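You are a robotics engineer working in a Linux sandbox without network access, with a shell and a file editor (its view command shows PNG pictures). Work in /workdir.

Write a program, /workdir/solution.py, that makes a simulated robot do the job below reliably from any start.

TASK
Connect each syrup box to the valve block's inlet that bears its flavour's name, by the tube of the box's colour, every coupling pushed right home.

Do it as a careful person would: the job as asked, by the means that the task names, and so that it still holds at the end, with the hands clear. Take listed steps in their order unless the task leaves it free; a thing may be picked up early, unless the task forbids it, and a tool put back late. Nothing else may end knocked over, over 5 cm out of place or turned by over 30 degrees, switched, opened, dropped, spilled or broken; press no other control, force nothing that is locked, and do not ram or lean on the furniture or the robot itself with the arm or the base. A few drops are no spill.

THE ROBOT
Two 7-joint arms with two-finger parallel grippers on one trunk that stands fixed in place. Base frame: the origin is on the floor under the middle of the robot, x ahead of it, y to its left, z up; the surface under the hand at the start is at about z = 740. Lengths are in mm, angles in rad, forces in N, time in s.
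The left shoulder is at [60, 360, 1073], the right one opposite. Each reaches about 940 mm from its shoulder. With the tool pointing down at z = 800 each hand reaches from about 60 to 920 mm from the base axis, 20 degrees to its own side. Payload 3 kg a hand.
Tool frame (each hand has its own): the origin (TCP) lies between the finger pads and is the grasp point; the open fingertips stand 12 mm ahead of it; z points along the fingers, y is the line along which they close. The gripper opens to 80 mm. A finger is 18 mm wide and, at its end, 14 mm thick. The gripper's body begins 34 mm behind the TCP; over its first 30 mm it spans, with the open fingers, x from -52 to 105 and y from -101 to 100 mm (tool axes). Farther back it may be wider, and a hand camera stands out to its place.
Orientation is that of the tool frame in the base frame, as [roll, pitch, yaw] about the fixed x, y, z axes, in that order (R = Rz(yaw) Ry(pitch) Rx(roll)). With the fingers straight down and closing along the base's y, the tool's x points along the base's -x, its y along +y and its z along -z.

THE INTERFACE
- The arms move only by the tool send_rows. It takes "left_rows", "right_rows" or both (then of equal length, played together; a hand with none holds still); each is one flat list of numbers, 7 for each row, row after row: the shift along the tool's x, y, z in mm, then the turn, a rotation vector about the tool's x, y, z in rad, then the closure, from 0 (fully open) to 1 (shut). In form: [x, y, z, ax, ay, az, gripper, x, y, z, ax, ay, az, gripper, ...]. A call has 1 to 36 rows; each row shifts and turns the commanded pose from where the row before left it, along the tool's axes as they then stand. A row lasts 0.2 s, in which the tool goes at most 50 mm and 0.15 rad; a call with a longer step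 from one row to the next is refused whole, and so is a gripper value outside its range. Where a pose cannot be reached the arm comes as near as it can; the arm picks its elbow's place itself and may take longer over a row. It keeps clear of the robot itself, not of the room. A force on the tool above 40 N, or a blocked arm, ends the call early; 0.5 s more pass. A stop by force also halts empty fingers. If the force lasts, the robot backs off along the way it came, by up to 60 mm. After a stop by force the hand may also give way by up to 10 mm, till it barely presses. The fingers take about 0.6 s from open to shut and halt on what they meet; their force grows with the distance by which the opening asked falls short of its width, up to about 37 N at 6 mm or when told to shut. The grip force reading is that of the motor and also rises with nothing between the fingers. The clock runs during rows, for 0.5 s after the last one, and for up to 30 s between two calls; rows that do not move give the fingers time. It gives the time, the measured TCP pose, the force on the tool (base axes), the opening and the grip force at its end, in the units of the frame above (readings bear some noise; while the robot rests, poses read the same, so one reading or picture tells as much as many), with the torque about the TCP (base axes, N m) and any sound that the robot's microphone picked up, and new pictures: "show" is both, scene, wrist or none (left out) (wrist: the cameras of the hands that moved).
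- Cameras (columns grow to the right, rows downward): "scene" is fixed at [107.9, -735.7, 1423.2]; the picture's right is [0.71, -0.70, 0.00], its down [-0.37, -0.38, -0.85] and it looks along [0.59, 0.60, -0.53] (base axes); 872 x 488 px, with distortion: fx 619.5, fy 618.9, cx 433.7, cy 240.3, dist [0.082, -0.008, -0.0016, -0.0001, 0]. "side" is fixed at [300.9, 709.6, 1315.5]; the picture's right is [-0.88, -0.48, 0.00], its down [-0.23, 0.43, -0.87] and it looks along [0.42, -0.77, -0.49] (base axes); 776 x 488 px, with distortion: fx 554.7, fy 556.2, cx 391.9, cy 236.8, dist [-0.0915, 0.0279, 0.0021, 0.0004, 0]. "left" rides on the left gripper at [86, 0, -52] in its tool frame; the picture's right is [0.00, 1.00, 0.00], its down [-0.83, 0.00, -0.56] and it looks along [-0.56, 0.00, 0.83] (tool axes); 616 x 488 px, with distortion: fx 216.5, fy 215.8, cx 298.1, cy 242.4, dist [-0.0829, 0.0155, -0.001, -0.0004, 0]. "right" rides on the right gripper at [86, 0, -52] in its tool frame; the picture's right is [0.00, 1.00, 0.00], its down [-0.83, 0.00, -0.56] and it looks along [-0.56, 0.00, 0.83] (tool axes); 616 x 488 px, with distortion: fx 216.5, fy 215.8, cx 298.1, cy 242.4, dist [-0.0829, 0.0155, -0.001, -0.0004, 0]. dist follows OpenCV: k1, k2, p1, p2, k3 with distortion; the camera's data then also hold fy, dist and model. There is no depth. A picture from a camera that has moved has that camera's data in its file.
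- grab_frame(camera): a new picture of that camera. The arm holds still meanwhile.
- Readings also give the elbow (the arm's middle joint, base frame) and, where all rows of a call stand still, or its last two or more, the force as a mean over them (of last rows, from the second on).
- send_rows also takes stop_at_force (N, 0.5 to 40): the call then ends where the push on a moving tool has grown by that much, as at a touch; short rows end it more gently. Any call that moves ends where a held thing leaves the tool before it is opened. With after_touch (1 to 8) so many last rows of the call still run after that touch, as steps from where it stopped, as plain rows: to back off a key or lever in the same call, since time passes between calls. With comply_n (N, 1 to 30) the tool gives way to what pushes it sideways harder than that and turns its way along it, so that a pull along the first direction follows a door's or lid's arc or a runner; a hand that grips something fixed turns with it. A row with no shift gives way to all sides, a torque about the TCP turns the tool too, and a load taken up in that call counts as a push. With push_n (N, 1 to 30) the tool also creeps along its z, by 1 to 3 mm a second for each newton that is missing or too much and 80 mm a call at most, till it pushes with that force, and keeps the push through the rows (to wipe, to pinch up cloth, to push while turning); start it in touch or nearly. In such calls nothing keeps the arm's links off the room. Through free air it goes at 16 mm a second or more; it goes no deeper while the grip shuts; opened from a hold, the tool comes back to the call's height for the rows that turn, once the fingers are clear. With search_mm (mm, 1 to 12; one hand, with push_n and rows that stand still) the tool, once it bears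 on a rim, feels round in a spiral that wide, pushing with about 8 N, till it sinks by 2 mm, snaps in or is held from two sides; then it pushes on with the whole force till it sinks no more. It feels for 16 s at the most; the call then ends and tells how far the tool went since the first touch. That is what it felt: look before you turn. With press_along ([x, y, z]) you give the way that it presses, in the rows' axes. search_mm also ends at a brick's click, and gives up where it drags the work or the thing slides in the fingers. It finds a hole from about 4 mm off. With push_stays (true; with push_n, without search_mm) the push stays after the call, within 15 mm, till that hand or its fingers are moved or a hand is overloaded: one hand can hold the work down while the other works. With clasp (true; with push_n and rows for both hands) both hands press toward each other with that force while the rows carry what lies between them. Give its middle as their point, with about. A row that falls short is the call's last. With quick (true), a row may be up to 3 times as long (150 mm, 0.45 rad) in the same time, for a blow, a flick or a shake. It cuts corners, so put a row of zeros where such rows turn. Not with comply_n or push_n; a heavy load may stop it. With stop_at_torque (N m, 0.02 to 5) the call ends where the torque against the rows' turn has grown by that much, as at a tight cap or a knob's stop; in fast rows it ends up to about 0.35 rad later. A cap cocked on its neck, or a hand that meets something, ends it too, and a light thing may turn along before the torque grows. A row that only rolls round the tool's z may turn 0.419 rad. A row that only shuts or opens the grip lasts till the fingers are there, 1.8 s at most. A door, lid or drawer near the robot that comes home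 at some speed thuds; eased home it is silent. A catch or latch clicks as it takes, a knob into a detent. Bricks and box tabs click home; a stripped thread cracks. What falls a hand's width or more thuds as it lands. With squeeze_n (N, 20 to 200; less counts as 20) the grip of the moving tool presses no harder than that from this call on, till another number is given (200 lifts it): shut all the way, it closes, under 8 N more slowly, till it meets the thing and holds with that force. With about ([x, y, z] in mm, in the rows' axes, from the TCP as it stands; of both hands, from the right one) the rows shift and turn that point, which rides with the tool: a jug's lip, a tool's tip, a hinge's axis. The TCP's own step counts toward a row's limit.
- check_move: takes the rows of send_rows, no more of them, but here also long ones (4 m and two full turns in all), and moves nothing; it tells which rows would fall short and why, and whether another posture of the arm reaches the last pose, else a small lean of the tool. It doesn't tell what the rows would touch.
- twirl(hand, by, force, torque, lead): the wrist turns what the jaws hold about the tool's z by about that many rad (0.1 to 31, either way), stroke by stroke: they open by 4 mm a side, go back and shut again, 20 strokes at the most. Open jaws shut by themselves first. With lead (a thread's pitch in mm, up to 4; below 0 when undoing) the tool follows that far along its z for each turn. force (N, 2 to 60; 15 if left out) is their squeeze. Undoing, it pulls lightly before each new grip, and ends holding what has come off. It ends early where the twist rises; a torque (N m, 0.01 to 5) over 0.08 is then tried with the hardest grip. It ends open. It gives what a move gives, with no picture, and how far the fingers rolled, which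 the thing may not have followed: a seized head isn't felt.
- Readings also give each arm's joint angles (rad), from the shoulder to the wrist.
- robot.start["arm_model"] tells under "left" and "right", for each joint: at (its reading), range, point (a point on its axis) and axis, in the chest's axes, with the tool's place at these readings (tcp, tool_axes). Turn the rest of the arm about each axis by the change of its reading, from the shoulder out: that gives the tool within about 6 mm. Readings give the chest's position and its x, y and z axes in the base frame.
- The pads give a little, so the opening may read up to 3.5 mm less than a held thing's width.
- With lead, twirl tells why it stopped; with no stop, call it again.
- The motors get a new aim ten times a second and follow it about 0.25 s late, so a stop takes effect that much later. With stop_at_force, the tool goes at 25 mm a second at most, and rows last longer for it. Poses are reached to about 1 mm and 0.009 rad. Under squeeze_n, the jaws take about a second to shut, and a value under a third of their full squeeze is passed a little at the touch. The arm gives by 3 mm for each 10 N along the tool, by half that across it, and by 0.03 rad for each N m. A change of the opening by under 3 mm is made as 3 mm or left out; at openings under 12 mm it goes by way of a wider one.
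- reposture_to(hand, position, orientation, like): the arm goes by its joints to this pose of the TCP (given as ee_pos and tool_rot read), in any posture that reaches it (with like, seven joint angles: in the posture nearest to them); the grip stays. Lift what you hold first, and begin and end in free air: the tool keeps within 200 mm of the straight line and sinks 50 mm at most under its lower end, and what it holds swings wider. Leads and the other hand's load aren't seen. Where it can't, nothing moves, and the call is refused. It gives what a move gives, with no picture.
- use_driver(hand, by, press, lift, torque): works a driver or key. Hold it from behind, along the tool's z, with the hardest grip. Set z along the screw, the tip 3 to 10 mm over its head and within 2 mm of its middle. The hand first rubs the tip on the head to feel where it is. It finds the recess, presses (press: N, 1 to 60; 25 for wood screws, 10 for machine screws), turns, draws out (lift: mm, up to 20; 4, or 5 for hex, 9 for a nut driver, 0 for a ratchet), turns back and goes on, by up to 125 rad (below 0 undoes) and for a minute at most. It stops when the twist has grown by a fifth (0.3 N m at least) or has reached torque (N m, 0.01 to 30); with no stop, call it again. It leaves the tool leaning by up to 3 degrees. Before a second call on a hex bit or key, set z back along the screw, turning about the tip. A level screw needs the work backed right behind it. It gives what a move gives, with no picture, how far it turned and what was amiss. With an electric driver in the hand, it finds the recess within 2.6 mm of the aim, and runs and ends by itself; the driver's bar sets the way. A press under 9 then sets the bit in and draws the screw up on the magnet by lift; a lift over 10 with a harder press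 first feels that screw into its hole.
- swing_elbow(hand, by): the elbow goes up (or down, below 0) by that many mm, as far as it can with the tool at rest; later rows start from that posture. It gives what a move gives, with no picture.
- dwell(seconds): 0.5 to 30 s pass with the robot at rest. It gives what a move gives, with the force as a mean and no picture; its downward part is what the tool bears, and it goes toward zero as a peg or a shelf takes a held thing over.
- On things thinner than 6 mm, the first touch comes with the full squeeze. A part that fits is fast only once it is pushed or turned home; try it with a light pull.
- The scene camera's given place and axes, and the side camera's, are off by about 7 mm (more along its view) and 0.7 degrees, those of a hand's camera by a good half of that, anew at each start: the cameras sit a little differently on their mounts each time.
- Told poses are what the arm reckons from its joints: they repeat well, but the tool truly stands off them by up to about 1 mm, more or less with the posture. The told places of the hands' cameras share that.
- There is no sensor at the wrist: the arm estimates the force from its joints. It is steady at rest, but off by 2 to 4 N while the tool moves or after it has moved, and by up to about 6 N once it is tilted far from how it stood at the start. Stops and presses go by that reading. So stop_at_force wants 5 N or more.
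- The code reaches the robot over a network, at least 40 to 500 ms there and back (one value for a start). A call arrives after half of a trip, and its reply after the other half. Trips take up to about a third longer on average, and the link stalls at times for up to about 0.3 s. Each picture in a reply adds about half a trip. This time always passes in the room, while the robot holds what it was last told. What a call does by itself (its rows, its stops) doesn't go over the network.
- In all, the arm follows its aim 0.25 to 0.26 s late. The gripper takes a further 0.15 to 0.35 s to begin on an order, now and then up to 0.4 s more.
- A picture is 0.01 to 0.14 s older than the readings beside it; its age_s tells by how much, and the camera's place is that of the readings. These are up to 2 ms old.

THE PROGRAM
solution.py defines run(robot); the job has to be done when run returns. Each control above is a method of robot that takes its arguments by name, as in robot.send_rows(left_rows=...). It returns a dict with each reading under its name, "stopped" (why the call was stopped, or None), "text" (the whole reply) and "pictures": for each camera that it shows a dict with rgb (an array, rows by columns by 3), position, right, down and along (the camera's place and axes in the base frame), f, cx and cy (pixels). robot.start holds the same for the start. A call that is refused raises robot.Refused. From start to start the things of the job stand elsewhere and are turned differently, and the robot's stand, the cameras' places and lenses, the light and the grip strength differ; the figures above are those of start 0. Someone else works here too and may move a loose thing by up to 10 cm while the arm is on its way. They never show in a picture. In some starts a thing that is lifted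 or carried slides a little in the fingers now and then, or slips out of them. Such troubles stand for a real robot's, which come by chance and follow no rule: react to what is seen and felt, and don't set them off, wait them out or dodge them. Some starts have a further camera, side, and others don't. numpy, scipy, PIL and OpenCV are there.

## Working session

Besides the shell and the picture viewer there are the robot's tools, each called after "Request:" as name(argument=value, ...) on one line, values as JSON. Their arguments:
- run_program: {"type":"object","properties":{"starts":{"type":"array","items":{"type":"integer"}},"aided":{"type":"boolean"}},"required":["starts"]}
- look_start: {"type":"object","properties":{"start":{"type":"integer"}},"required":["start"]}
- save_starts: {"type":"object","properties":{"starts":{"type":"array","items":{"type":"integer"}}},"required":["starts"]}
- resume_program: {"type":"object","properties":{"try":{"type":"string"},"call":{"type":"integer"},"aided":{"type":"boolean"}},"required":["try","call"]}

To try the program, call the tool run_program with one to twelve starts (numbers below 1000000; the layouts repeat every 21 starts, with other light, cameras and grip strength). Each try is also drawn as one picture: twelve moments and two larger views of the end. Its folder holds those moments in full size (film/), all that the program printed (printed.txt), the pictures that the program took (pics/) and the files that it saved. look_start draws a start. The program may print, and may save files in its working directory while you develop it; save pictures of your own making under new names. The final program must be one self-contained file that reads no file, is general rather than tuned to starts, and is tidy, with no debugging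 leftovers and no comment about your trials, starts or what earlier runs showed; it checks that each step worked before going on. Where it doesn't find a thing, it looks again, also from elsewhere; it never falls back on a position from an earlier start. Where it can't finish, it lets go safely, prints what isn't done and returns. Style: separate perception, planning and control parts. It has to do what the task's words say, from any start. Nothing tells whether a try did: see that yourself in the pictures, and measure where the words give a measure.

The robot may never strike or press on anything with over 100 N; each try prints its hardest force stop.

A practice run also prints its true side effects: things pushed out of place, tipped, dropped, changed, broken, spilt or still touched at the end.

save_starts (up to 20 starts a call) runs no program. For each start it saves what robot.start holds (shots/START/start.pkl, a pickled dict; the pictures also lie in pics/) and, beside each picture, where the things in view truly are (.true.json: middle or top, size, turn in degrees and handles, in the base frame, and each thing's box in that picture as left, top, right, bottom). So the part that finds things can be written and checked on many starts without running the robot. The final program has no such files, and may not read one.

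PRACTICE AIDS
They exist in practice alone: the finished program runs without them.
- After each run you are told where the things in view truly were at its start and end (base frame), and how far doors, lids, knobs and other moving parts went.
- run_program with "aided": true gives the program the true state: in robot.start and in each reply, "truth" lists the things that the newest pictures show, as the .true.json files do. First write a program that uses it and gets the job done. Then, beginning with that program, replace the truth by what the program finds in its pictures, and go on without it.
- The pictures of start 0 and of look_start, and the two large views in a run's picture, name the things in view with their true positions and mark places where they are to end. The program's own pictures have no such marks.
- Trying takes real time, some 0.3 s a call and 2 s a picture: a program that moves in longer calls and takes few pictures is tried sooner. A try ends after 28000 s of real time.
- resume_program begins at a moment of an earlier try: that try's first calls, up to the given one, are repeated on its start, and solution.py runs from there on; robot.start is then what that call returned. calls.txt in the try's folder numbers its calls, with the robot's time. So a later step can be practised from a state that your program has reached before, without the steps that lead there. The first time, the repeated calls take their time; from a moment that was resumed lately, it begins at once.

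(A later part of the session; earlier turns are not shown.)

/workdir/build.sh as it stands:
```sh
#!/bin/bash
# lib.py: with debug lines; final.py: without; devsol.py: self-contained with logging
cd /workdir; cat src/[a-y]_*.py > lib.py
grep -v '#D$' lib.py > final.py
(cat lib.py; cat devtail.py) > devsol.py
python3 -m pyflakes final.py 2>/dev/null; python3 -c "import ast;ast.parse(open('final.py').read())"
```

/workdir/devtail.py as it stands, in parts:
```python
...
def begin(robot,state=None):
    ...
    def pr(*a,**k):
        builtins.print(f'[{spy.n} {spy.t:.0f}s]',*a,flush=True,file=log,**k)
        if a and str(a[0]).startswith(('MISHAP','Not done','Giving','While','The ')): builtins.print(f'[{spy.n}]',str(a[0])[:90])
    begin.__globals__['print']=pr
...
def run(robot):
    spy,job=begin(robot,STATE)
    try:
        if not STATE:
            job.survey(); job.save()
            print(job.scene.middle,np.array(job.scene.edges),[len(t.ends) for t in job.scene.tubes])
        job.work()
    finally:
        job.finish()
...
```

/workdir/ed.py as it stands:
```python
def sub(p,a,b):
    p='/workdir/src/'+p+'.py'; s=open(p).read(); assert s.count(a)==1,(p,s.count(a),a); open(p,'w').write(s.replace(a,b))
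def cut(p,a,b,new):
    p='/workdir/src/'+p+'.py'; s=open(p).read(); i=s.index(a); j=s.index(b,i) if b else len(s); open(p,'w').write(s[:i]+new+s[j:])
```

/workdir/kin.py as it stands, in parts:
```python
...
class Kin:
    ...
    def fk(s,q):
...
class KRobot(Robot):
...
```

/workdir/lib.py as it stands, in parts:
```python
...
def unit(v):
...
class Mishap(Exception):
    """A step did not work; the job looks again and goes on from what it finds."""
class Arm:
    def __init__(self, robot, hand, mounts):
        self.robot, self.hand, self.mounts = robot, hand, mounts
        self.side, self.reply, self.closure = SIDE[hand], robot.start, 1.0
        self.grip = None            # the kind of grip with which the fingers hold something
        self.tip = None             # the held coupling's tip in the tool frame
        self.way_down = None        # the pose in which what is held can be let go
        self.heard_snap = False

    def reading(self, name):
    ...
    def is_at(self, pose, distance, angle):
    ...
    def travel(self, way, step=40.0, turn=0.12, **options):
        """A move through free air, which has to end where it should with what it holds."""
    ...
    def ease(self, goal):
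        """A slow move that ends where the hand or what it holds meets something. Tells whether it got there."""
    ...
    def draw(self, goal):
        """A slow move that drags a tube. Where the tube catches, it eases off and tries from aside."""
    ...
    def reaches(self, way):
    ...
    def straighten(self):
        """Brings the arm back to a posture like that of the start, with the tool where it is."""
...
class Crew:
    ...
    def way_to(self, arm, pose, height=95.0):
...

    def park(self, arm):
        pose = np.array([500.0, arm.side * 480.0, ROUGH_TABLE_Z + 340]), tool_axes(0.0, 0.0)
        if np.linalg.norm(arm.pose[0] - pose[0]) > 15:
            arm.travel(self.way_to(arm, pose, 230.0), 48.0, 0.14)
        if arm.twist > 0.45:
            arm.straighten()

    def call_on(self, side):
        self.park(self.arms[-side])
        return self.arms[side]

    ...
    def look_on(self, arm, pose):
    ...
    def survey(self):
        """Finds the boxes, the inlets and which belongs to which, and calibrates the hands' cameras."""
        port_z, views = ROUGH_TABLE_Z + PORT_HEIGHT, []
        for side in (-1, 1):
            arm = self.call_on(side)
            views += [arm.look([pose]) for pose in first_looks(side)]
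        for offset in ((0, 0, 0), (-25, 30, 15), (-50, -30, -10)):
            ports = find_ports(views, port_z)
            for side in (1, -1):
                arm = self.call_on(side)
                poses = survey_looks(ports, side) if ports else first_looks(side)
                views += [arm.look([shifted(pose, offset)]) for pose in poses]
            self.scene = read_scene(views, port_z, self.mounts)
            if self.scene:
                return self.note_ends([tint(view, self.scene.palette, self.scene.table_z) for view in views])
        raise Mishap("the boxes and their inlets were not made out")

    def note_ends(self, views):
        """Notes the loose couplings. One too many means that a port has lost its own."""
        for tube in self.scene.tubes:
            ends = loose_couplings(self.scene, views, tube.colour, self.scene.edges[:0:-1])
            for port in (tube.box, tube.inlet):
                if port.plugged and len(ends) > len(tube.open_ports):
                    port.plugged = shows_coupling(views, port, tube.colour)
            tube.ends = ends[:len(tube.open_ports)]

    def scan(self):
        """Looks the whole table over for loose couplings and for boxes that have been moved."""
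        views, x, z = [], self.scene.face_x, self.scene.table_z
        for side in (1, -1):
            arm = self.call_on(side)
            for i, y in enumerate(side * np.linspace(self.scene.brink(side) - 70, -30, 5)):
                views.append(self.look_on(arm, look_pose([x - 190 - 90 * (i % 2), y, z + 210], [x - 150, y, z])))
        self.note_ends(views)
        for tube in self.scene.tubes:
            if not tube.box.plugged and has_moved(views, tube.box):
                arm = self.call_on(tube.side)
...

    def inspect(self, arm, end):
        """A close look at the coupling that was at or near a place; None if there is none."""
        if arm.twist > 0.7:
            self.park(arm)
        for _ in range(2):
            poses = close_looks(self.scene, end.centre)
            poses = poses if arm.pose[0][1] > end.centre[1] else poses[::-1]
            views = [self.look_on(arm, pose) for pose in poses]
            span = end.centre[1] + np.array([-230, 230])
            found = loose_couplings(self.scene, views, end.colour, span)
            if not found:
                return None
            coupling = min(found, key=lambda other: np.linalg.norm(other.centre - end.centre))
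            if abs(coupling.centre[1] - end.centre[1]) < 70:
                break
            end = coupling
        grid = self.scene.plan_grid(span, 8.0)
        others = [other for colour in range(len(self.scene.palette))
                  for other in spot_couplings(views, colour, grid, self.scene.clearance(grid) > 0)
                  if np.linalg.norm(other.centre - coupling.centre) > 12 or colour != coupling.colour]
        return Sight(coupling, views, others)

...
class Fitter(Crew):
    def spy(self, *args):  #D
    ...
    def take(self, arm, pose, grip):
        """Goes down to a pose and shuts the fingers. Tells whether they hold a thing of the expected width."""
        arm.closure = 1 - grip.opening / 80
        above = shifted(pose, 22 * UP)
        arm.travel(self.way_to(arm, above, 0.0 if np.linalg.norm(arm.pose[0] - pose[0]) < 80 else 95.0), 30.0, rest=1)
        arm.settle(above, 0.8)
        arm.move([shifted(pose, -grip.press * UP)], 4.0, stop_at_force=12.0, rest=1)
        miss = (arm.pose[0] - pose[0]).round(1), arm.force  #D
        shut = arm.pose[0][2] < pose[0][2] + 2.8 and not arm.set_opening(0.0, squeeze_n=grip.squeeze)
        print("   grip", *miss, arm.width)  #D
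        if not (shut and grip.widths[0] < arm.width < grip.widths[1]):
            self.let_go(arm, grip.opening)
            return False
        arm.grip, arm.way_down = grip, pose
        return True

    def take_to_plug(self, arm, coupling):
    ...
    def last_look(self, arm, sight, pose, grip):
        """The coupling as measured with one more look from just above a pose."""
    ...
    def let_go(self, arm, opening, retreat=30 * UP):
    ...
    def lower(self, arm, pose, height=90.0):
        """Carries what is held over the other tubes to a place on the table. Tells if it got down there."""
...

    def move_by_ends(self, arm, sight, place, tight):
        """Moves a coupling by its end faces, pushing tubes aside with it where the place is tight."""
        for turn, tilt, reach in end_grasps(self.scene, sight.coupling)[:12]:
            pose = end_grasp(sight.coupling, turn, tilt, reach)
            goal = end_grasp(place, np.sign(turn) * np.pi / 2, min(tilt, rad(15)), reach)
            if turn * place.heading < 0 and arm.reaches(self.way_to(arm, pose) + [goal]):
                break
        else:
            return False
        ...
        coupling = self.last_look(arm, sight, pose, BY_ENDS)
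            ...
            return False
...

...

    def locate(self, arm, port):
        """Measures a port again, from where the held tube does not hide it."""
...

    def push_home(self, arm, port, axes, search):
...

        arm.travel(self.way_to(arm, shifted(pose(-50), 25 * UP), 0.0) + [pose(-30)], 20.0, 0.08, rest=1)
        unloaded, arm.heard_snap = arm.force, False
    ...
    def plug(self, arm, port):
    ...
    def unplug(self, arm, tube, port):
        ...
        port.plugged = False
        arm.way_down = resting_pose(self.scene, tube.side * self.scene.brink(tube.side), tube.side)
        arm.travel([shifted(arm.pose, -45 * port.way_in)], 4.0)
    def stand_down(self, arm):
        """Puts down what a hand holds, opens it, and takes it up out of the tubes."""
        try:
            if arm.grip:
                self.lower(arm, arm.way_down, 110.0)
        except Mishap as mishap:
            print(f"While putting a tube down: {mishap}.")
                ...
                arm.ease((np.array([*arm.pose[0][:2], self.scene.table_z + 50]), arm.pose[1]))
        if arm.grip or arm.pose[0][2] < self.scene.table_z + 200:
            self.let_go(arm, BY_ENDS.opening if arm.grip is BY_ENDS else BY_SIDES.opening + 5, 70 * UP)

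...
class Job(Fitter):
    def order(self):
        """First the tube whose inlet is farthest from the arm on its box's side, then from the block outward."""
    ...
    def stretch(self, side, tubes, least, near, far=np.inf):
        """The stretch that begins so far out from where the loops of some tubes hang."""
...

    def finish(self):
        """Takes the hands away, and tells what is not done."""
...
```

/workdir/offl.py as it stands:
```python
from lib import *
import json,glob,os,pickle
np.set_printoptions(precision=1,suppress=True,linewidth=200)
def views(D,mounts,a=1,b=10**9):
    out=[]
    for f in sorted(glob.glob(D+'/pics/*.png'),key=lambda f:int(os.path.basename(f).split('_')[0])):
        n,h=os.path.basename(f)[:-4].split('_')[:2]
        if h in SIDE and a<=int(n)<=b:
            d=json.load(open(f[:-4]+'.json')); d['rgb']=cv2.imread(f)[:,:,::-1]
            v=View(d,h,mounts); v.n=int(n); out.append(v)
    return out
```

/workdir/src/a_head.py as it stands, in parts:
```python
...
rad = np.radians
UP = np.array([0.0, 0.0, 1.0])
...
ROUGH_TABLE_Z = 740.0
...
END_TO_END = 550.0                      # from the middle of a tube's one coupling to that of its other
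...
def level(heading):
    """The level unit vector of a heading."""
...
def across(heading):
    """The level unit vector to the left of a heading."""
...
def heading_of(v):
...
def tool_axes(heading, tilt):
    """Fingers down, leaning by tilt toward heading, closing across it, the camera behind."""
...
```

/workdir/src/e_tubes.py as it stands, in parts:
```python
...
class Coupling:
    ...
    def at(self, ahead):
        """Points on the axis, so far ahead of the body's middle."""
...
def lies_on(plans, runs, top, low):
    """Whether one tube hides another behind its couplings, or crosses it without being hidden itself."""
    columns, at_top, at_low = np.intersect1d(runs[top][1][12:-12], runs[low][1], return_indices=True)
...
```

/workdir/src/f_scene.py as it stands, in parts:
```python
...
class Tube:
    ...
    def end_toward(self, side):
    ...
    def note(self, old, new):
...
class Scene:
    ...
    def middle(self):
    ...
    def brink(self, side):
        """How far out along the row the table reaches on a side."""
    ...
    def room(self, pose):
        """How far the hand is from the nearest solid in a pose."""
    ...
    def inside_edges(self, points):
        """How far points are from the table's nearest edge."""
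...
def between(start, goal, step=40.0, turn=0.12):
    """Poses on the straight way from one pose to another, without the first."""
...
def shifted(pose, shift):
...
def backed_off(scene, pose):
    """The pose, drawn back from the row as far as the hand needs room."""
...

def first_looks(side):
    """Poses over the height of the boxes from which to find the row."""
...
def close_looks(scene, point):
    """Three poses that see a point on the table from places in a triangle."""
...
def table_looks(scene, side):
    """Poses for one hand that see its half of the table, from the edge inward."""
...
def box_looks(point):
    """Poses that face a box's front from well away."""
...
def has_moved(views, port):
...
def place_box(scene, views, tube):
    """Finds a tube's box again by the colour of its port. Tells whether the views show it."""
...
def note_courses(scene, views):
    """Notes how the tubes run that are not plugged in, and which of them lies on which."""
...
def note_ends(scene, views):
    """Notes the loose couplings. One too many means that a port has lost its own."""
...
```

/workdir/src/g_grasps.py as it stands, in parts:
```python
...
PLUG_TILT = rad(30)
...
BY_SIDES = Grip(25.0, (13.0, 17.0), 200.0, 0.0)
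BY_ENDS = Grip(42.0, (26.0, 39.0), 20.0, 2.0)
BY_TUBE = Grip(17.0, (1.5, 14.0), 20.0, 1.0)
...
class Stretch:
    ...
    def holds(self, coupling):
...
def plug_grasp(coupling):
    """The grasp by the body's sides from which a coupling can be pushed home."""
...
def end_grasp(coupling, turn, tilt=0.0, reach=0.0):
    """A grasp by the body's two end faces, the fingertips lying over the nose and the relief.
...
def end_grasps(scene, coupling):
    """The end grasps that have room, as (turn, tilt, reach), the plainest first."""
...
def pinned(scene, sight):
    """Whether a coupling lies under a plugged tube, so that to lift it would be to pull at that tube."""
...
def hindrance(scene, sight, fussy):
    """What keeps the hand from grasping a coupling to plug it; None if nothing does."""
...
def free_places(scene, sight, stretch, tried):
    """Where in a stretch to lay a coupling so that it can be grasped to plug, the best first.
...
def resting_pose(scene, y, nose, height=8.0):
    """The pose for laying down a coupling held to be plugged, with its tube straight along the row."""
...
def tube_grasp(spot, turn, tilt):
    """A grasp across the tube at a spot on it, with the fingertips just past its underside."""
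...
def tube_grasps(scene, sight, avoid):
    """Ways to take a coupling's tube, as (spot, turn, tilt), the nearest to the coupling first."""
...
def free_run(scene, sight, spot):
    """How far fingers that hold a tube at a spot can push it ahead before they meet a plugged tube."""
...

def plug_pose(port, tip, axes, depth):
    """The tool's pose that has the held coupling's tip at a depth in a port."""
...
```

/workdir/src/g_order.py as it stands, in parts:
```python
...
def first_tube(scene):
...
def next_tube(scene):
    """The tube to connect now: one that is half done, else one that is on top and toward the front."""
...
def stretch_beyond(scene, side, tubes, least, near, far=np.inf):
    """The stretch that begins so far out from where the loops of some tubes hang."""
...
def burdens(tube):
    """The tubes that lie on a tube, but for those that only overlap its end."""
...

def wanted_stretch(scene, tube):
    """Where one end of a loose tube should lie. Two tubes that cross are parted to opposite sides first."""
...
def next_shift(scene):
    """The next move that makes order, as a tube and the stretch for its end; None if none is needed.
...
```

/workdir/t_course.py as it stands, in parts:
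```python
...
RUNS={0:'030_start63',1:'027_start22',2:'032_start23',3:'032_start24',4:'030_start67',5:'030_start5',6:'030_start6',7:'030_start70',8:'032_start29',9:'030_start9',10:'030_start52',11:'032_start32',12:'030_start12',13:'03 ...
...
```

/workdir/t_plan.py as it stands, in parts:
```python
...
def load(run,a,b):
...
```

```bash
cd /workdir; cat > /tmp/e1.py <<'EOF'
import sys; sys.path.insert(0,'/workdir')
from ed import *
sub('e_tubes','"""Whether one tube hides another behind its couplings, or crosses it without being hidden itself."""',
 '"""Whether one tube, between its couplings, hides another or crosses it without being hidden itself."""')
# ---- eyes
cut('i_eyes','    def park(self, arm):','    def call_on', '''    def park(self, arm):
        if not arm.is_at(parking_pose(arm.side), 15.0, 0.1):
            arm.travel(self.way_to(arm, parking_pose(arm.side), 230.0), 48.0, 0.14)
        if arm.twist > 0.45:
            arm.straighten()

''')
sub('f_scene','def first_looks(side):','''def parking_pose(side):
    return np.array([500.0, side * 480.0, ROUGH_TABLE_Z + 340]), tool_axes(0.0, 0.0)


def first_looks(side):''')
cut('i_eyes','                return self.note_ends([tint','    def inspect', '''                return
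        raise Mishap("the boxes and their inlets were not made out")

    def scan(self):
        """Looks the whole table over: how the tubes lie, and whether a box has been moved."""
        views = []
        for side in sorted(self.arms, key=lambda side: self.arms[side].is_at(parking_pose(side), 15.0, 0.1)):
            arm = self.call_on(side)
            if arm.twist > 0.7:
                self.park(arm)
            views += [self.look_on(arm, pose) for pose in table_looks(self.scene, side)]
        note_courses(self.scene, views)
        note_ends(self.scene, views)
        print("scan", *(f"{t.colour}{'~' * (t.course is not None)}{[o.colour for o in t.covers] or ''}:" + "/".join("%d,%d" % tuple(e.centre[:2]) for e in t.ends) for t in self.scene.tubes if t.open_ports))  #D
        for tube in self.scene.tubes:
            if not tube.box.plugged and has_moved(views, tube.box):
                arm = self.call_on(tube.side)
                found = place_box(self.scene, [self.look_on(arm, pose) for pose in box_looks(tube.box.centre)], tube)
                print("   box looked for", tube.colour, found, tube.box)  #D

''')
# ---- planning of the ways
sub('g_grasps','def plug_pose(port','''def lifting_way(scene, side, start):
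    """Poses that draw a held tube out along its lane from under the loops, and up till it hangs free."""
    lane, out = max(start[0], scene.edges[0] + 70), max(side * start[1], stretch_beyond(scene, side, scene.looped, 100, 200).near)
    points = (lane, out, 110), (lane, out, 260), (scene.face_x - 90, min(out, 520), 600)
    return [backed_off(scene, (np.array([x, side * y, scene.table_z + height]), tool_axes(side * np.pi / 2, PLUG_TILT)))
            for x, y, height in points]


def laying_arc(scene, side, port, lane):
    """Poses that set a hanging tube's end down to one side of a port, and lay the tube taut toward the port.

    High up the hand is turned a little toward the robot, which keeps the wrist away from over the shoulder.
    """
    foot, lane = min(side * port.centre[1] + 515, scene.brink(side) - 60), np.clip(lane, scene.face_x - 150, scene.face_x - 125)
    points = (115, 600, 105), (125, 545, 105), (260, 475, 102), (380, 355, 95), (465, 225, 90), (510, 135, 90)
    return [backed_off(scene, (np.array([lane, side * (foot - short), scene.table_z + height]),
                               tool_axes(-side * rad(heading), PLUG_TILT))) for short, height, heading in points]


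def plug_pose(port''')
# ---- hands
sub('h_arm','self.way_down = None        # the pose in which what is held can be let go','self.way_down = None        # poses that lead to where what is held can be let go')
sub('j_hands','arm.grip, arm.way_down = grip, pose','arm.grip, arm.way_down = grip, [pose]')
cut('j_hands','    def move_by_ends','    def locate', '''    def take_by_ends(self, arm, sight, place):
        """Takes a coupling by its end faces. Gives the pose that lays it at a place; None if it is not held."""
        for turn, tilt, reach in end_grasps(self.scene, sight.coupling)[:12]:
            pose = end_grasp(sight.coupling, turn, tilt, reach)
            goal = end_grasp(place, np.sign(turn) * np.pi / 2, min(tilt, rad(15)), reach)
            if turn * place.heading < 0 and arm.reaches(self.way_to(arm, pose) + [goal]):
                print(f"  moving it to {place.centre[:2].round()} by {np.degrees([turn, tilt]).round()}")  #D
                coupling = self.last_look(arm, sight, pose, BY_ENDS)
                return goal if self.take(arm, end_grasp(coupling, turn, tilt, reach), BY_ENDS) else None
        return None

    def take_by_tube(self, arm, sight, place, tried):
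        """Takes a coupling's tube. Gives the pose that brings it to a place or, with none, a little way ahead."""
        for spot, turn, tilt in tube_grasps(self.scene, sight, tried)[:12]:
            if place:
                target = Coupling(spot.colour, place.at(-np.linalg.norm(sight.coupling.centre - spot.centre)), place.heading)
            else:
                run = free_run(self.scene, sight, spot)
                target = Coupling(spot.colour, spot.at(run), spot.heading)
                if run < 40:
                    continue
            pose, goal = tube_grasp(spot, turn, tilt), tube_grasp(target, turn, tilt)
            goal = shifted(goal, 3 * UP - max(8 - self.scene.room(goal), 0) * level(0.0))
            if arm.reaches(self.way_to(arm, pose) + [goal]):
                print(f"  hauling it to {target.centre[:2].round()} from {spot.centre.round(1)} {np.degrees([spot.heading, turn, tilt]).round()} {bool(place)}")  #D
                tried.append(spot.centre)
                return goal if self.take(arm, pose, BY_TUBE) else None
        return None

    def hold(self, arm, end):
        """Holds a tube's end where it lies, if the fingers can get at it."""
        sight = self.inspect(arm, end)
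        print("  holding", sight and sight.coupling.colour)  #D
        if sight and not pinned(self.scene, sight) and not self.take_by_ends(arm, sight, sight.coupling):
            self.take_by_tube(arm, sight, sight.coupling, [])

    def slide_out(self, arm, sight, tried):
        """Pushes a coupling out from under a loop by the tube behind it."""
        goal = self.take_by_tube(arm, sight, None, tried)
        if goal:
            arm.ease(shifted(arm.pose, 4 * UP))
            arm.ease(goal)
            self.let_go(arm, BY_TUBE.opening)

    def relocate(self, arm, sight, stretch, tried):
        """Moves a coupling to a free place in a stretch, and gives that place; None if it could not be taken."""
        start = sight.coupling.centre
        if stretch.near - stretch.side * start[1] > 120:
            ahead = np.array([self.scene.face_x - 130, stretch.side * stretch.near, self.scene.table_z])
            sight.views += [self.look_on(arm, pose) for pose in close_looks(self.scene, ahead)[::-2 * stretch.side]]
        place, tight = next(free_places(self.scene, sight, stretch, tried), (None, False))
        if place is None:
            raise Mishap("there is no place to lay the coupling")
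        goal = self.take_by_ends(arm, sight, place) or self.take_by_tube(arm, sight, place, tried)
        if goal is None:
            return None
        shift, by_ends = np.abs(place.centre - start), arm.grip is BY_ENDS
        in_lane = by_ends and shift[0] < 0.25 * shift[1] and not self.scene.looped
        if self.lower(arm, goal, 50.0 if in_lane else 90.0) and tight and by_ends:
            for aside in (27, -27, 0):
                arm.ease(shifted(goal, aside * across(place.heading) + UP))
        self.let_go(arm, arm.grip.opening)
        tried.append(place.centre)
        return place

    def fetch(self, arm, tube, end, stretch, take=True):
        """Brings a loose end into a stretch and, with take, grasps it there to plug it."""
        tried, fumbled = [], False
        for attempt in range(8):
            sight = self.inspect(arm, end)
            if sight is None:
                raise Mishap("the coupling is not where it was expected")
            end = tube.note(end, sight.coupling)
            trouble = "the fingers missed it" if fumbled else hindrance(self.scene, sight, fussy=attempt < 2)
            print(f"  coupling {tube.colour} at {end.centre.round(1)}, heading {np.degrees(end.heading):.0f} pitch {np.degrees(end.pitch):.0f}: {trouble}")  #D
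            if take and stretch.holds(end) and not trouble and arm.reaches(self.way_to(arm, plug_grasp(end))):
                end = tube.note(end, self.last_look(arm, sight, plug_grasp(end), BY_SIDES))
                if self.take_to_plug(arm, end):
                    return
                fumbled = True
            elif pinned(self.scene, sight):
                self.slide_out(arm, sight, tried)
            elif place := self.relocate(arm, sight, stretch, tried):
                end, fumbled = tube.note(end, place), False
                if not take:
                    return
        raise Mishap("the coupling could not be freed")

    def lay_over(self, arm, side, port):
        """Draws the held tube out from under the loops, turns it about in the air, and lays it over them toward a port."""
        arc = laying_arc(self.scene, side, port, arm.pose[0][0])
        for goal in lifting_way(self.scene, side, arm.pose[0]):
            for pose in self.way_to(arm, goal, 0.0):
                arm.draw(pose)
        arm.travel([(arc[0][0] + 85 * level(0.0), tool_axes(0.0, rad(20))), arc[0]], 15.0, 0.06, rest=8)
        self.spy(arm)  #D
        arm.travel(arc[1:], 16.0)
        self.spy(arm)  #D
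        arm.way_down = arc[::-1] + arc[1:] + [resting_pose(self.scene, arc[-1][0][1] - side * 10, -side, 45.0)]

''')
sub('j_hands','self.way_to(arm, shifted(pose(-50), 25 * UP), 0.0)','self.way_to(arm, shifted(pose(-50), 25 * UP), 120.0 * far)')
sub('j_hands','''        arm.travel(self.way_to(arm, shifted(pose(-50)''','''        far = np.linalg.norm(arm.pose[0] - pose(-50)[0]) > 60
        arm.travel(self.way_to(arm, shifted(pose(-50)''')
sub('j_hands','arm.way_down = resting_pose(self.scene, tube.side * self.scene.brink(tube.side), tube.side)','arm.way_down = [resting_pose(self.scene, tube.side * self.scene.brink(tube.side), tube.side)]')
sub('j_hands','''            if arm.grip:
                self.lower(arm, arm.way_down, 110.0)
''','''            if arm.grip and not arm.is_at(arm.way_down[-1], 8.0, 0.1):
                *way, place = arm.way_down
                if way:
                    arm.travel(self.way_to(arm, way[0], 120.0) + way[1:], 16.0)
                self.lower(arm, place, 110.0)
''')
sub('j_hands','''        if arm.grip or arm.pose[0][2] < self.scene.table_z + 200:
            self.let_go(arm, BY_ENDS.opening if arm.grip is BY_ENDS else BY_SIDES.opening + 5, 70 * UP)''',
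'''        if arm.grip or arm.pose[0][2] < self.scene.table_z + 90:
            self.let_go(arm, arm.grip.opening if arm.grip else max(arm.width, BY_SIDES.opening), 70 * UP)''')
cut('k_job','    def order(self):','    def finish', '''    def shift(self, tube, stretch):
        """Moves one end of a loose tube. Meanwhile the other hand holds back a tube that lies on it."""
        print("== shift", tube.colour, stretch.side, round(stretch.near), stretch.back)  #D
        tube.shifts += 1
        end = tube.end_toward(stretch.side)
        side = (1 if end.centre[1] > 0 else -1) if stretch.back else stretch.side
        held = None if stretch.back else end_to_hold(tube, side)
        if held:
            self.hold(self.call_on(-side), held)
        if not self.arms[-side].grip:
            self.call_on(side)
        self.fetch(self.arms[side], tube, end, stretch, take=False)

    def expect_tail(self, tube, port, side):
        centre = np.array([self.scene.face_x - 140, port.centre[1] + side * 430, self.scene.table_z + 8])
        tube.ends = [Coupling(tube.colour, centre, side * np.pi / 2)]

    def lead_to_inlet(self, arm, tube):
        self.lay_over(arm, tube.side, tube.inlet)
        self.plug(arm, tube.inlet)
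        self.spy(arm)  #D
        self.expect_tail(tube, tube.inlet, tube.side)

    def plug_first(self, tube):
        """The first tube goes straight to its box, a later one to its inlet."""
        arm, side = self.call_on(tube.side), tube.side
        self.fetch(arm, tube, tube.end_toward(side), stretch_beyond(self.scene, side, self.scene.looped, 100, 160))
        arm.way_down = [resting_pose(self.scene, side * max(side * arm.pose[0][1], side * tube.box.centre[1] + 40), side)]
        arm.travel([shifted(arm.pose, 30 * UP)], 10.0)
        if tube is first_tube(self.scene):
            self.plug(arm, tube.box)
            self.expect_tail(tube, tube.box, -side)
        else:
            self.lead_to_inlet(arm, tube)

    def plug_second(self, tube):
        port, anchor, side = (tube.box, tube.inlet, tube.side) if tube.inlet.plugged else (tube.inlet, tube.box, -tube.side)
        arm, far = self.call_on(side), side * anchor.centre[1] + 470
        done = [other for other in self.scene.tubes if not other.open_ports]
        self.fetch(arm, tube, tube.ends[0], stretch_beyond(self.scene, side, done, -np.inf, 100, far))
        arm.way_down = [resting_pose(self.scene, side * (far - 20), side)]
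        arm.travel([shifted(arm.pose, 30 * UP)], 10.0)
        self.plug(arm, port)
        tube.ends = []

    def connect(self, tube):
        """Takes a tube on from the state it is in. One whose loose end is off the table is laid out anew."""
        print("== tube", tube.colour)  #D
        tube.tries, tube.course = tube.tries + 1, None
        if len(tube.open_ports) == 2:
            if not tube.ends:
                raise Mishap("no loose end of the tube is in sight")
            self.plug_first(tube)
            self.save()  #D
        elif not tube.ends or self.scene.inside_edges(tube.ends[0].centre) < 0:
            arm = self.call_on(tube.side)
            self.unplug(arm, tube, tube.box if tube.box.plugged else tube.inlet)
            self.lead_to_inlet(arm, tube)
        self.plug_second(tube)

    def save(self):  #D
        pass  #D
  #D
    def step(self):
        """Looks at how all things stand and does what comes next. Tells whether there was anything to do."""
        for arm in self.arms.values():
            self.stand_down(arm)
        self.save()  #D
        self.scan()
        tube = next_tube(self.scene)
        shift = tube and len(tube.open_ports) == 2 and next_shift(self.scene)
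        if shift:
            self.shift(*shift)
        elif tube:
            self.connect(tube)
        return tube is not None

    def work(self):
        in_a_row = 0
        for _ in range((MOST_SHIFTS + MOST_TRIES) * len(self.scene.tubes)):
            try:
                if not self.step():
                    return
                in_a_row = 0
            except (Mishap, self.robot.Refused) as mishap:
                in_a_row += 1
                if in_a_row > 2 * MOST_TRIES:
                    raise
                print(f"Looking again, since {mishap}.")

''')
sub('g_order','def wanted_stretch','''def end_to_hold(tube, side):
    """The end of a tube that would be dragged along when this one is drawn to a side; None if there is none."""
    for other in burdens(tube):
        end = other.end_toward(-side)
        if side * end.centre[1] < 100 and side * (tube.end_toward(side).centre - end.centre)[1] > 330:
            return end
    return None


def wanted_stretch''')
EOF
python3 /tmp/e1.py && sed -i "s/('MISHAP','Not done'/('Looking','Not done'/; s/,\[len(t.ends) for t in job.scene.tubes\]//; s/job.survey(); job.save()/job.survey()/" devtail.py && ./build.sh && grep -n "outer_end\|TUBE_LENGTH" src/*.py
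```

```text
(no output)
```

```bash
cd /workdir; cat > t_order.py <<'EOF'
from t_plan import *
from t_course import RUNS
import lib,time
for L in map(int,sys.argv[1:]):
    run=RUNS[L]; a,b=(25,40) if run.startswith('032') and L!=20 else (1,24)
    s,vs=load(run,a,b); vs=[v for v in vs if v.pose()[0][2]>s.table_z+110]
    for t in s.tubes: t.covers=[]
    t0=time.time(); note_courses(s,vs); note_ends(s,vs)
    N='rygbp'; txt=' '.join(f"{N[t.colour]}{'~'*(t.course is not None)}{''.join(N[o.colour] for o in t.covers)}:"+'/'.join('%d'%e.centre[1] for e in t.ends) for t in s.tubes)
    seq=[]
    for _ in range(14):
        sh=next_shift(s)
        if not sh: break
        t,st=sh; t.shifts+=1; end=t.end_toward(st.side); held=None if st.back else end_to_hold(t,st.side)
        y=st.side*np.clip(st.side*end.centre[1],st.near+10,st.far-10); x=max(np.clip(end.centre[0],620,730),(st.back or 0)+5)
        seq.append(f"{N[t.colour]}{'<>'[st.side<0]}{'t' if st.back else ''}{int(y)}{'H'+N[held.colour] if held else ''}")
        c=np.array([x,y,746.]); tail=t.course[np.abs(np.linalg.norm(t.course-c,axis=1)-END_TO_END).argmin()]
        tail=c+END_TO_END*unit(tail-c)
        t.course=np.linspace(*((tail,c) if st.side>0 else (c,tail)),180)
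        note=lambda t:[Coupling(t.colour, t.course[5 * side], -side * np.pi / 2) for side in (1, -1)]
        t.ends=note(t)
        t.covers=[]
    print(L,txt,'|',*seq,'| next',N[next_tube(s).colour],round(time.time()-t0,1),flush=True)
EOF
python3 t_order.py 0 1 2 3 4 5 6 7 8 9 10 11 12 13 14 15 16 17 18 19 20
```

```text
0 r~:-261/278 y~p:-483/47 g~:-375/167 b~:-381/161 p~:-270/272 | p>-572 b>-572 r<452 y<452Hp y>t-82 | next g 1.6
1 r~:-204/338 y~:-354/182 g~:-321/221 b~:-324/218 p~:-258/284 | y<499 p>-524 b>-524 r<499 y>t-35 | next g 1.1
2 r~:-257/285 y~:-281/261 g~:-377/174 b~:-395/153 p~:-245/312 | y<449 p>-574 b>-574 r<449 y>t-85 | next g 0.9
3 r~:-168/374 y~:-291/251 g~r:-366/176 b~:-366/179 p~:-219/338 | y<501 p>-524 b>-524 r<501 g>-524Hr y>t-32 | next g 0.7
4 r~:-145/400 y~p:-217/316 g~:-280/259 b~:-310/235 p~:-193/346 | p>-423 b>-423 r<600 y<600Hp y>t67 p<t114 | next g 1.4
5 r~:-247/292 y~p:-364/181 g~:-340/202 b~:-334/205 p~rb:-127/391 | b<504 r<504 y<504 p>-522Hr b>-522 y>t-30 | next g 1.3
6 r~:-130/412 y~p:-217/307 g~:-250/292 b~:-337/205 p~:-115/409 | p>-474 b>-474 r<553 y<553Hp y>t20 p<t63 | next g 1.4
7 r~:-208/337 y~p:-379/160 g~:-358/187 b~:-316/229 p~:-196/352 | p>-522 b>-522 r<502 y<502Hp y>t-31 p<t14 | next g 1.7
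8 r~:-232/307 y~:-310/235 g~:-331/220 b~:-343/202 p~:-187/358 | y<500 p>-525 b>-525 r<500 y>t-34 | next g 0.9
9 r~:-240/299 y~:-414/122 g~:-378/164 b~:-345/197 p~y:-225/317 | y<495 b>-524 r<495 p>-524Hy p<t12 | next g 1.4
10 r~:-213/329 y~:-288/257 g~:-360/182 b~p:-279/257 p~b:-231/311 | y<503 r<503 b>-524Hp b<503 p>-524Hb b>-524 y>t-30 | next g 1.2
11 r~:-190/355 y~:-340/202 g~:-316/235 b~:-334/211 p~:-220/334 | y<507 p>-522 b>-522 r<507 y>t-27 p<t14 | next g 1.0
12 r~p:-177/359 y~p:-366/173 g~rb:-372/170 b~rg:-276/263 p~:-255/287 | p>-524 y<502Hp r<502Hp b>-524Hr g>-524Hr y>t-31 | next g 1.5
13 r~:-245/297 y~:-380/165 g~:-344/198 b~:-356/186 p~:-302/237 | p>-574 y<451 b>-574 r<451 p<t-37 | next g 1.1
14 r~b:-234/308 y~:-369/173 g~:-414/128 b~:-315/230 p~:-210/344 | y<503 p>-524 b>-524 r<503Hb y>t-30 | next g 0.9
15 r~:-132/413 y~:-315/227 g~:-318/236 b~:-300/239 p~b:-213/344 | y<553 b<553 r<553 p>-473Hb b>-473 y>t19 | next g 0.7
16 r~:-174/368 y~p:-372/173 g~:-375/167 b~:-420/125 p~:-246/278 | p>-524 b>-524 r<500 y<500Hp y>t-34 p<t12 | next g 1.3
17 r~:-230/315 y~:-437/105 g~:-416/126 b~p:-356/186 p~:-266/291 | y<453 p<453 r<453 b>-574Hp p>-574 y>t-81 | next g 1.4
18 r~:-341/198 y~:-506/42 g~r:-503/42 b~:-437/108 p~:-434/126 | p>-625 y<401 b>-625 r<401 g>-625Hr p<t-88 | next g 1.6
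19 r~:-273/269 y~:-261/281 g~:-354/191 b~:-393/149 p~:-231/314 | y<451 p>-572 b>-572 r<451 y>t-82 | next g 1.3
20 r~:-275/270 y~:-383/165 g~:-518/27 b~:-392/150 p~:-464/78 | y<401 p>-622 r<401 b>-622 y>t-132 | next g 1.5
```

```bash
cd /workdir; cat > t_turn4.py <<'EOF'
from kin import *
np.set_printoptions(precision=2)
lib.print=lambda *a,**k:None
scenes={}
for r in ('030_start5','030_start17','030_start67','030_start63','030_start6','030_start58','030_start55','030_start70','027_start22'):
    f=sorted(glob.glob(f'runs/{r}/state*.pkl'),key=lambda f:int(f.split('state')[-1][:-4]))[0]
    s=pickle.load(open(f,'rb'))['scene']; scenes.setdefault(int(round(s.middle[1]/50)*50),s)
def trial(s,k,lane,q3):
    rob=KRobot(9); job=Job(rob); job.scene=s; t=s.tubes[k]; side=t.side; arm=job.call_on(side); job.park(arm)
    h=arm.hand; q=np.array(arm.reading('joint angles')); q[0]+=q[2]-q3; q[2]=q3
    for _ in range(3): q=rob.kin[h].step(q,arm.pose)
    rob.r[h+'_joint angles']=q
    c=Coupling(k,np.array([lane,side*(s.brink(side)-80),748.]),side*np.pi/2)
    try:
        for p in close_looks(s,c.centre): arm.travel(job.way_to(arm,p),45,0.14)
        arm.travel(job.way_to(arm,plug_grasp(c))); arm.tip=(c.at(31)-plug_grasp(c)[0])@plug_grasp(c)[1]
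        n=len(rob.qs); port=t.inlet
        job.lay_over(arm,side,port); Q=np.array(rob.qs[n:])
        ax=tool_axes(port.heading,PLUG_TILT)
        arm.travel([plug_pose(port,arm.tip,ax,-50),plug_pose(port,arm.tip,ax,26)],15,0.06)
        err=np.linalg.norm(arm.pose[0]-plug_pose(port,arm.tip,ax,26)[0])
        Q2=np.array(rob.qs[n:])
        arm.travel([plug_pose(port,arm.tip,ax,-50)],15,0.06)
        arm.grip=BY_SIDES; job.stand_down(arm); Q3=np.array(rob.qs[n:])
    except Mishap as m: return str(m)
    rg=rob.kin[h].range
    return np.round([Q[:,1].min(), np.minimum(Q2-rg[:,0],rg[:,1]-Q2).min(), Q[:,3].min(), abs(rob.qs[-1][2]), err,np.abs(np.diff(Q3,axis=0)).max()],2).tolist()
for b,s in sorted(scenes.items()):
  for k in (0,1,3,4):
    print(b,k,[trial(s,k,lane,q3) for lane,q3 in ((610,-0.3),(700,0.3))])
EOF
python3 t_turn4.py
```

```text
-100 0 [[0.16, 0.39, 0.82, 0.34, 0.86, 0.18], [0.22, 0.04, 0.55, 0.09, 0.52, 0.28]]
-100 1 [[0.15, 0.26, 0.82, 0.35, 0.83, 0.18], [0.21, 0.04, 0.79, 0.16, 0.47, 0.16]]
-100 3 [[0.22, 0.23, 0.33, 2.77, 0.83, 4.84], 'the right arm fell short']
-100 4 ['the right arm fell short', 'the right arm fell short']
-50 0 [[0.14, 0.51, 0.72, 0.35, 0.86, 0.19], 'the left arm fell short']
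-50 1 [[0.17, 0.36, 0.84, 0.36, 0.83, 0.18], [0.23, 0.09, 0.64, 0.14, 0.47, 0.24]]
-50 3 [[0.15, 0.46, 0.76, 0.37, 0.83, 0.19], 'the right arm fell short']
-50 4 [[0.14, 0.5, 0.61, 0.37, 1.13, 0.2], 'the right arm fell short']
0 0 [[0.23, 0.29, 0.4, 0.67, 0.89, 0.44], 'the left arm fell short']
0 1 [[0.15, 0.44, 0.8, 0.38, 0.86, 0.19], [-0.04, 0.04, 0.14, 0.75, 0.5, 1.71]]
0 3 [[0.16, 0.37, 0.85, 0.37, 0.86, 0.18], [0.22, 0.09, 0.63, 0.15, 0.5, 0.24]]
0 4 [[0.15, 0.48, 0.84, 0.35, 1.15, 0.18], [0.24, 0.09, 0.27, 2.78, 0.91, 3.37]]
50 0 ['the left arm fell short', 'the left arm fell short']
50 1 [[0.13, 0.47, 0.58, 0.5, 0.9, 0.27], 'the left arm fell short']
50 3 [[0.13, 0.28, 0.84, 0.36, 0.9, 0.18], [0.2, 0.04, 0.82, 0.11, 0.54, 0.16]]
50 4 [[0.14, 0.33, 0.84, 0.35, 1.19, 0.17], [0.2, 0.04, 0.77, 0.09, 0.95, 0.16]]
```

```bash
cd /workdir; cat > t_turn5.py <<'EOF'
exec(open('t_turn4.py').read().split('for b,s in sorted')[0])
import kin
old=kin.KRobot.send_rows
def f(self,**k):
    r=old(self,**k); f.rob=self; return r
kin.KRobot.send_rows=f
print(trial(scenes[0],0,700,0.3)); rob=f.rob
print(rob.kin['left'].range.T)
for q in rob.qs[30::4]:
    x,R,_,_=rob.kin['left'].fk(q); print(x.round(),int(np.degrees(heading_of(R[:,1]))-90),q)
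EOF
python3 t_turn5.py
```

```text
the left arm fell short
[[-2.86 -1.73 -2.86  0.1  -2.86 -0.58 -3.65]
 [ 2.86  1.73  2.86  3.04  2.86  3.12  2.08]]
[671. 500. 863.] 11 [-0.37  0.56  0.17  1.83 -0.21  0.86  0.13]
[671. 514. 855.] 35 [-0.24  0.53  0.02  1.93 -0.29  0.67  0.62]
[670. 527. 846.] 60 [-0.06  0.54 -0.18  1.97 -0.42  0.57  1.17]
[670. 541. 838.] 84 [ 0.13  0.61 -0.38  1.95 -0.5   0.58  1.71]
[699. 545. 757.] -269 [ 0.13  0.87 -0.38  1.75 -0.46  0.55  1.86]
[671. 545. 766.] -269 [ 0.16  0.79 -0.41  1.88 -0.5   0.5   1.89]
[670. 545. 804.] -269 [ 0.17  0.7  -0.42  1.91 -0.5   0.55  1.86]
[669. 545. 841.] -269 [ 0.18  0.62 -0.42  1.94 -0.5   0.6   1.83]
[675. 545. 879.] -269 [ 0.19  0.55 -0.42  1.93 -0.49  0.67  1.79]
[682. 545. 916.] -269 [ 0.19  0.5  -0.42  1.9  -0.48  0.74  1.75]
[690. 545. 954.] -269 [ 0.19  0.46 -0.42  1.86 -0.47  0.82  1.71]
[697. 545. 991.] -269 [ 0.19  0.42 -0.41  1.81 -0.45  0.9   1.67]
[ 699.  542. 1030.] -269 [ 0.2   0.38 -0.41  1.76 -0.45  0.97  1.63]
[ 699.  540. 1069.] -269 [ 0.21  0.34 -0.41  1.72 -0.44  1.05  1.6 ]
[ 700.  537. 1107.] -269 [ 0.22  0.31 -0.41  1.66 -0.43  1.14  1.57]
[ 700.  534. 1146.] -269 [ 0.22  0.29 -0.41  1.59 -0.43  1.22  1.54]
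[ 700.  531. 1185.] -269 [ 0.22  0.29 -0.41  1.5  -0.42  1.31  1.5 ]
[ 700.  528. 1224.] -269 [ 0.22  0.3  -0.41  1.39 -0.41  1.4   1.46]
[ 701.  526. 1263.] -269 [ 0.22  0.32 -0.41  1.26 -0.39  1.5   1.42]
[ 701.  523. 1302.] -269 [ 0.2   0.37 -0.41  1.09 -0.37  1.6   1.36]
[ 701.  520. 1341.] -269 [ 0.17  0.47 -0.42  0.84 -0.33  1.75  1.29]
[ 708.  511. 1341.] 76 [ 0.17  0.38 -0.38  0.99 -0.33  1.61  1.12]
[ 716.  503. 1341.] 63 [ 0.15  0.32 -0.34  1.08 -0.3   1.5   0.92]
[ 723.  494. 1341.] 50 [ 0.12  0.28 -0.3   1.13 -0.23  1.42  0.71]
[ 730.  486. 1341.] 36 [ 0.09  0.27 -0.27  1.15 -0.15  1.38  0.47]
[ 737.  477. 1341.] 23 [ 0.04  0.28 -0.23  1.13 -0.05  1.37  0.23]
[ 745.  469. 1341.] 9 [-0.01  0.32 -0.19  1.06  0.05  1.4  -0.01]
[ 747.  463. 1341.] -3 [-0.07  0.35 -0.15  1.    0.15  1.45 -0.25]
[ 736.  463. 1341.] -16 [-0.12  0.32 -0.11  1.05  0.24  1.46 -0.51]
[ 726.  463. 1341.] -30 [-0.18  0.31 -0.08  1.05  0.33  1.52 -0.76]
[ 715.  463. 1341.] -44 [-0.24  0.33 -0.05  1.01  0.4   1.61 -0.99]
[ 704.  463. 1341.] -57 [-0.29  0.38 -0.02  0.92  0.46  1.74 -1.21]
[ 693.  463. 1341.] -71 [-0.34  0.47  0.01  0.77  0.49  1.9  -1.4 ]
[ 679.  463. 1340.] -84 [-0.52  0.67  0.5   0.47  0.22  2.09 -1.47]
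[ 659.  451. 1327.] -97 [-0.74  0.72  1.08  0.62 -0.13  2.12 -1.55]
[ 539.   50. 1353.] -140 [-2.83 -0.98  1.93  0.14  2.47  2.51 -1.18]
[ 499.   59. 1429.] -145 [-2.83 -0.9   1.71  0.14  2.83  2.5  -1.24]
```

```bash
cd /workdir; cat > t_map.py <<'EOF'
from kin import *
np.set_printoptions(precision=2)
rob=KRobot(9); K=rob.kin['left']; q0=np.array(rob.start['left_joint angles'])
def ik(pose):
    q=np.array([0,0.3,0,1.3,0,1.3,0.]); x,R,_,_=K.fk(q)
    for p in between((x,R),pose,15,0.06):
        q=K.step(q,p,0.2,np.array([q[0],q[1],0,q[3],q[4],q[5],q[6]]))
    e=np.linalg.norm(K.fk(q)[0]-pose[0])
    return q,e
for z,hd,tilt in ((1340,-90,30),(1340,-75,30),(1340,-90,20),(1340,0,20),(1340,90,30),(1285,-90,30),(1285,-100,30),(1215,-90,30),(1215,-100,30),(1095,-90,30),(1095,-100,30)):
    print('z',z,'h',hd,'t',tilt)
    for x in (645,670,700,740) if hd>=0 else (645,670):
        print(' ',x,*(('%d:%.2f/%.2f'%(y,q[1],q[3]) if e<2 else '%d:   x    '%y) for y in range(100,560,70) for q,e in [ik((np.array([x,y,z*1.]),tool_axes(rad(hd),rad(tilt))))]))
EOF
python3 t_map.py
```

```text
z 1340 h -90 t 30
  645 100:0.23/1.17 170:0.18/1.24 240:0.16/1.25 310:0.18/1.22 380:0.23/1.13 450:0.34/0.96 520:0.59/0.54
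  670 100:0.35/1.00 170:0.29/1.08 240:0.27/1.10 310:0.29/1.06 380:0.35/0.95 450:0.51/0.70 520:   x    
z 1340 h -75 t 30
  645 100:0.13/1.34 170:0.07/1.40 240:0.05/1.42 310:0.06/1.39 380:0.10/1.33 450:0.18/1.21 520:0.31/1.01
  670 100:0.22/1.21 170:0.17/1.28 240:0.14/1.30 310:0.15/1.27 380:0.20/1.20 450:0.29/1.06 520:0.45/0.80
z 1340 h -90 t 20
  645 100:0.32/1.01 170:0.23/1.12 240:0.19/1.16 310:0.19/1.15 380:0.23/1.09 450:0.32/0.96 520:0.51/0.65
  670 100:0.47/0.76 170:0.36/0.93 240:0.31/0.99 310:0.31/0.98 380:0.36/0.90 450:0.50/0.67 520:   x    
z 1340 h 0 t 20
  645 100:0.13/1.31 170:0.03/1.45 240:-0.04/1.53 310:-0.08/1.58 380:-0.09/1.59 450:-0.06/1.56 520:-0.01/1.49
  670 100:0.22/1.19 170:0.11/1.34 240:0.04/1.43 310:0.00/1.48 380:-0.00/1.49 450:0.02/1.46 520:0.08/1.38
  700 100:0.35/1.00 170:0.23/1.18 240:0.15/1.29 310:0.11/1.34 380:0.10/1.35 450:0.13/1.32 520:0.19/1.24
  740 100:   x     170:0.42/0.89 240:0.32/1.04 310:0.28/1.11 380:0.27/1.13 450:0.30/1.08 520:0.37/0.97
z 1340 h 90 t 30
  645 100:   x     170:   x     240:0.41/0.85 310:0.27/1.07 380:0.20/1.18 450:0.16/1.24 520:0.17/1.25
  670 100:   x     170:   x     240:   x     310:0.40/0.87 380:0.31/1.02 450:0.27/1.09 520:0.27/1.10
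  700 100:   x     170:   x     240:   x     310:   x     380:0.51/0.72 450:0.44/0.84 520:0.44/0.85
  740 100:   x     170:   x     240:   x     310:   x     380:   x     450:   x     520:   x    
z 1285 h -90 t 30
  645 100:0.17/1.40 170:0.12/1.46 240:0.10/1.47 310:0.11/1.44 380:0.16/1.37 450:0.23/1.25 520:0.36/1.07
  670 100:0.26/1.27 170:0.21/1.33 240:0.19/1.35 310:0.20/1.32 380:0.25/1.24 450:0.34/1.11 520:0.49/0.87
z 1285 h -100 t 30
  645 100:0.24/1.29 170:0.19/1.34 240:0.17/1.36 310:0.19/1.33 380:0.23/1.25 450:0.32/1.11 520:0.47/0.87
  670 100:0.35/1.14 170:0.29/1.20 240:0.27/1.22 310:0.29/1.19 380:0.34/1.10 450:0.45/0.93 520:   x    
z 1215 h -90 t 30
  645 100:0.14/1.61 170:0.09/1.66 240:0.07/1.67 310:0.08/1.65 380:0.12/1.59 450:0.18/1.50 520:0.28/1.35
  670 100:0.22/1.50 170:0.18/1.55 240:0.16/1.57 310:0.16/1.55 380:0.20/1.48 450:0.27/1.38 520:0.37/1.22
z 1215 h -100 t 30
  645 100:0.20/1.51 170:0.15/1.57 240:0.13/1.58 310:0.14/1.56 380:0.18/1.49 450:0.25/1.39 520:0.36/1.23
  670 100:0.29/1.39 170:0.24/1.45 240:0.22/1.46 310:0.23/1.44 380:0.27/1.37 450:0.35/1.26 520:0.46/1.07
z 1095 h -90 t 30
  645 100:0.19/1.84 170:0.14/1.89 240:0.12/1.91 310:0.12/1.90 380:0.15/1.85 450:0.20/1.76 520:0.28/1.64
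  670 100:0.26/1.74 170:0.21/1.79 240:0.19/1.81 310:0.19/1.80 380:0.22/1.75 450:0.28/1.66 520:0.36/1.53
z 1095 h -100 t 30
  645 100:0.23/1.76 170:0.19/1.81 240:0.17/1.83 310:0.17/1.81 380:0.20/1.76 450:0.26/1.68 520:0.34/1.55
  670 100:0.31/1.65 170:0.26/1.71 240:0.24/1.73 310:0.25/1.71 380:0.28/1.66 450:0.34/1.57 520:0.42/1.43
```

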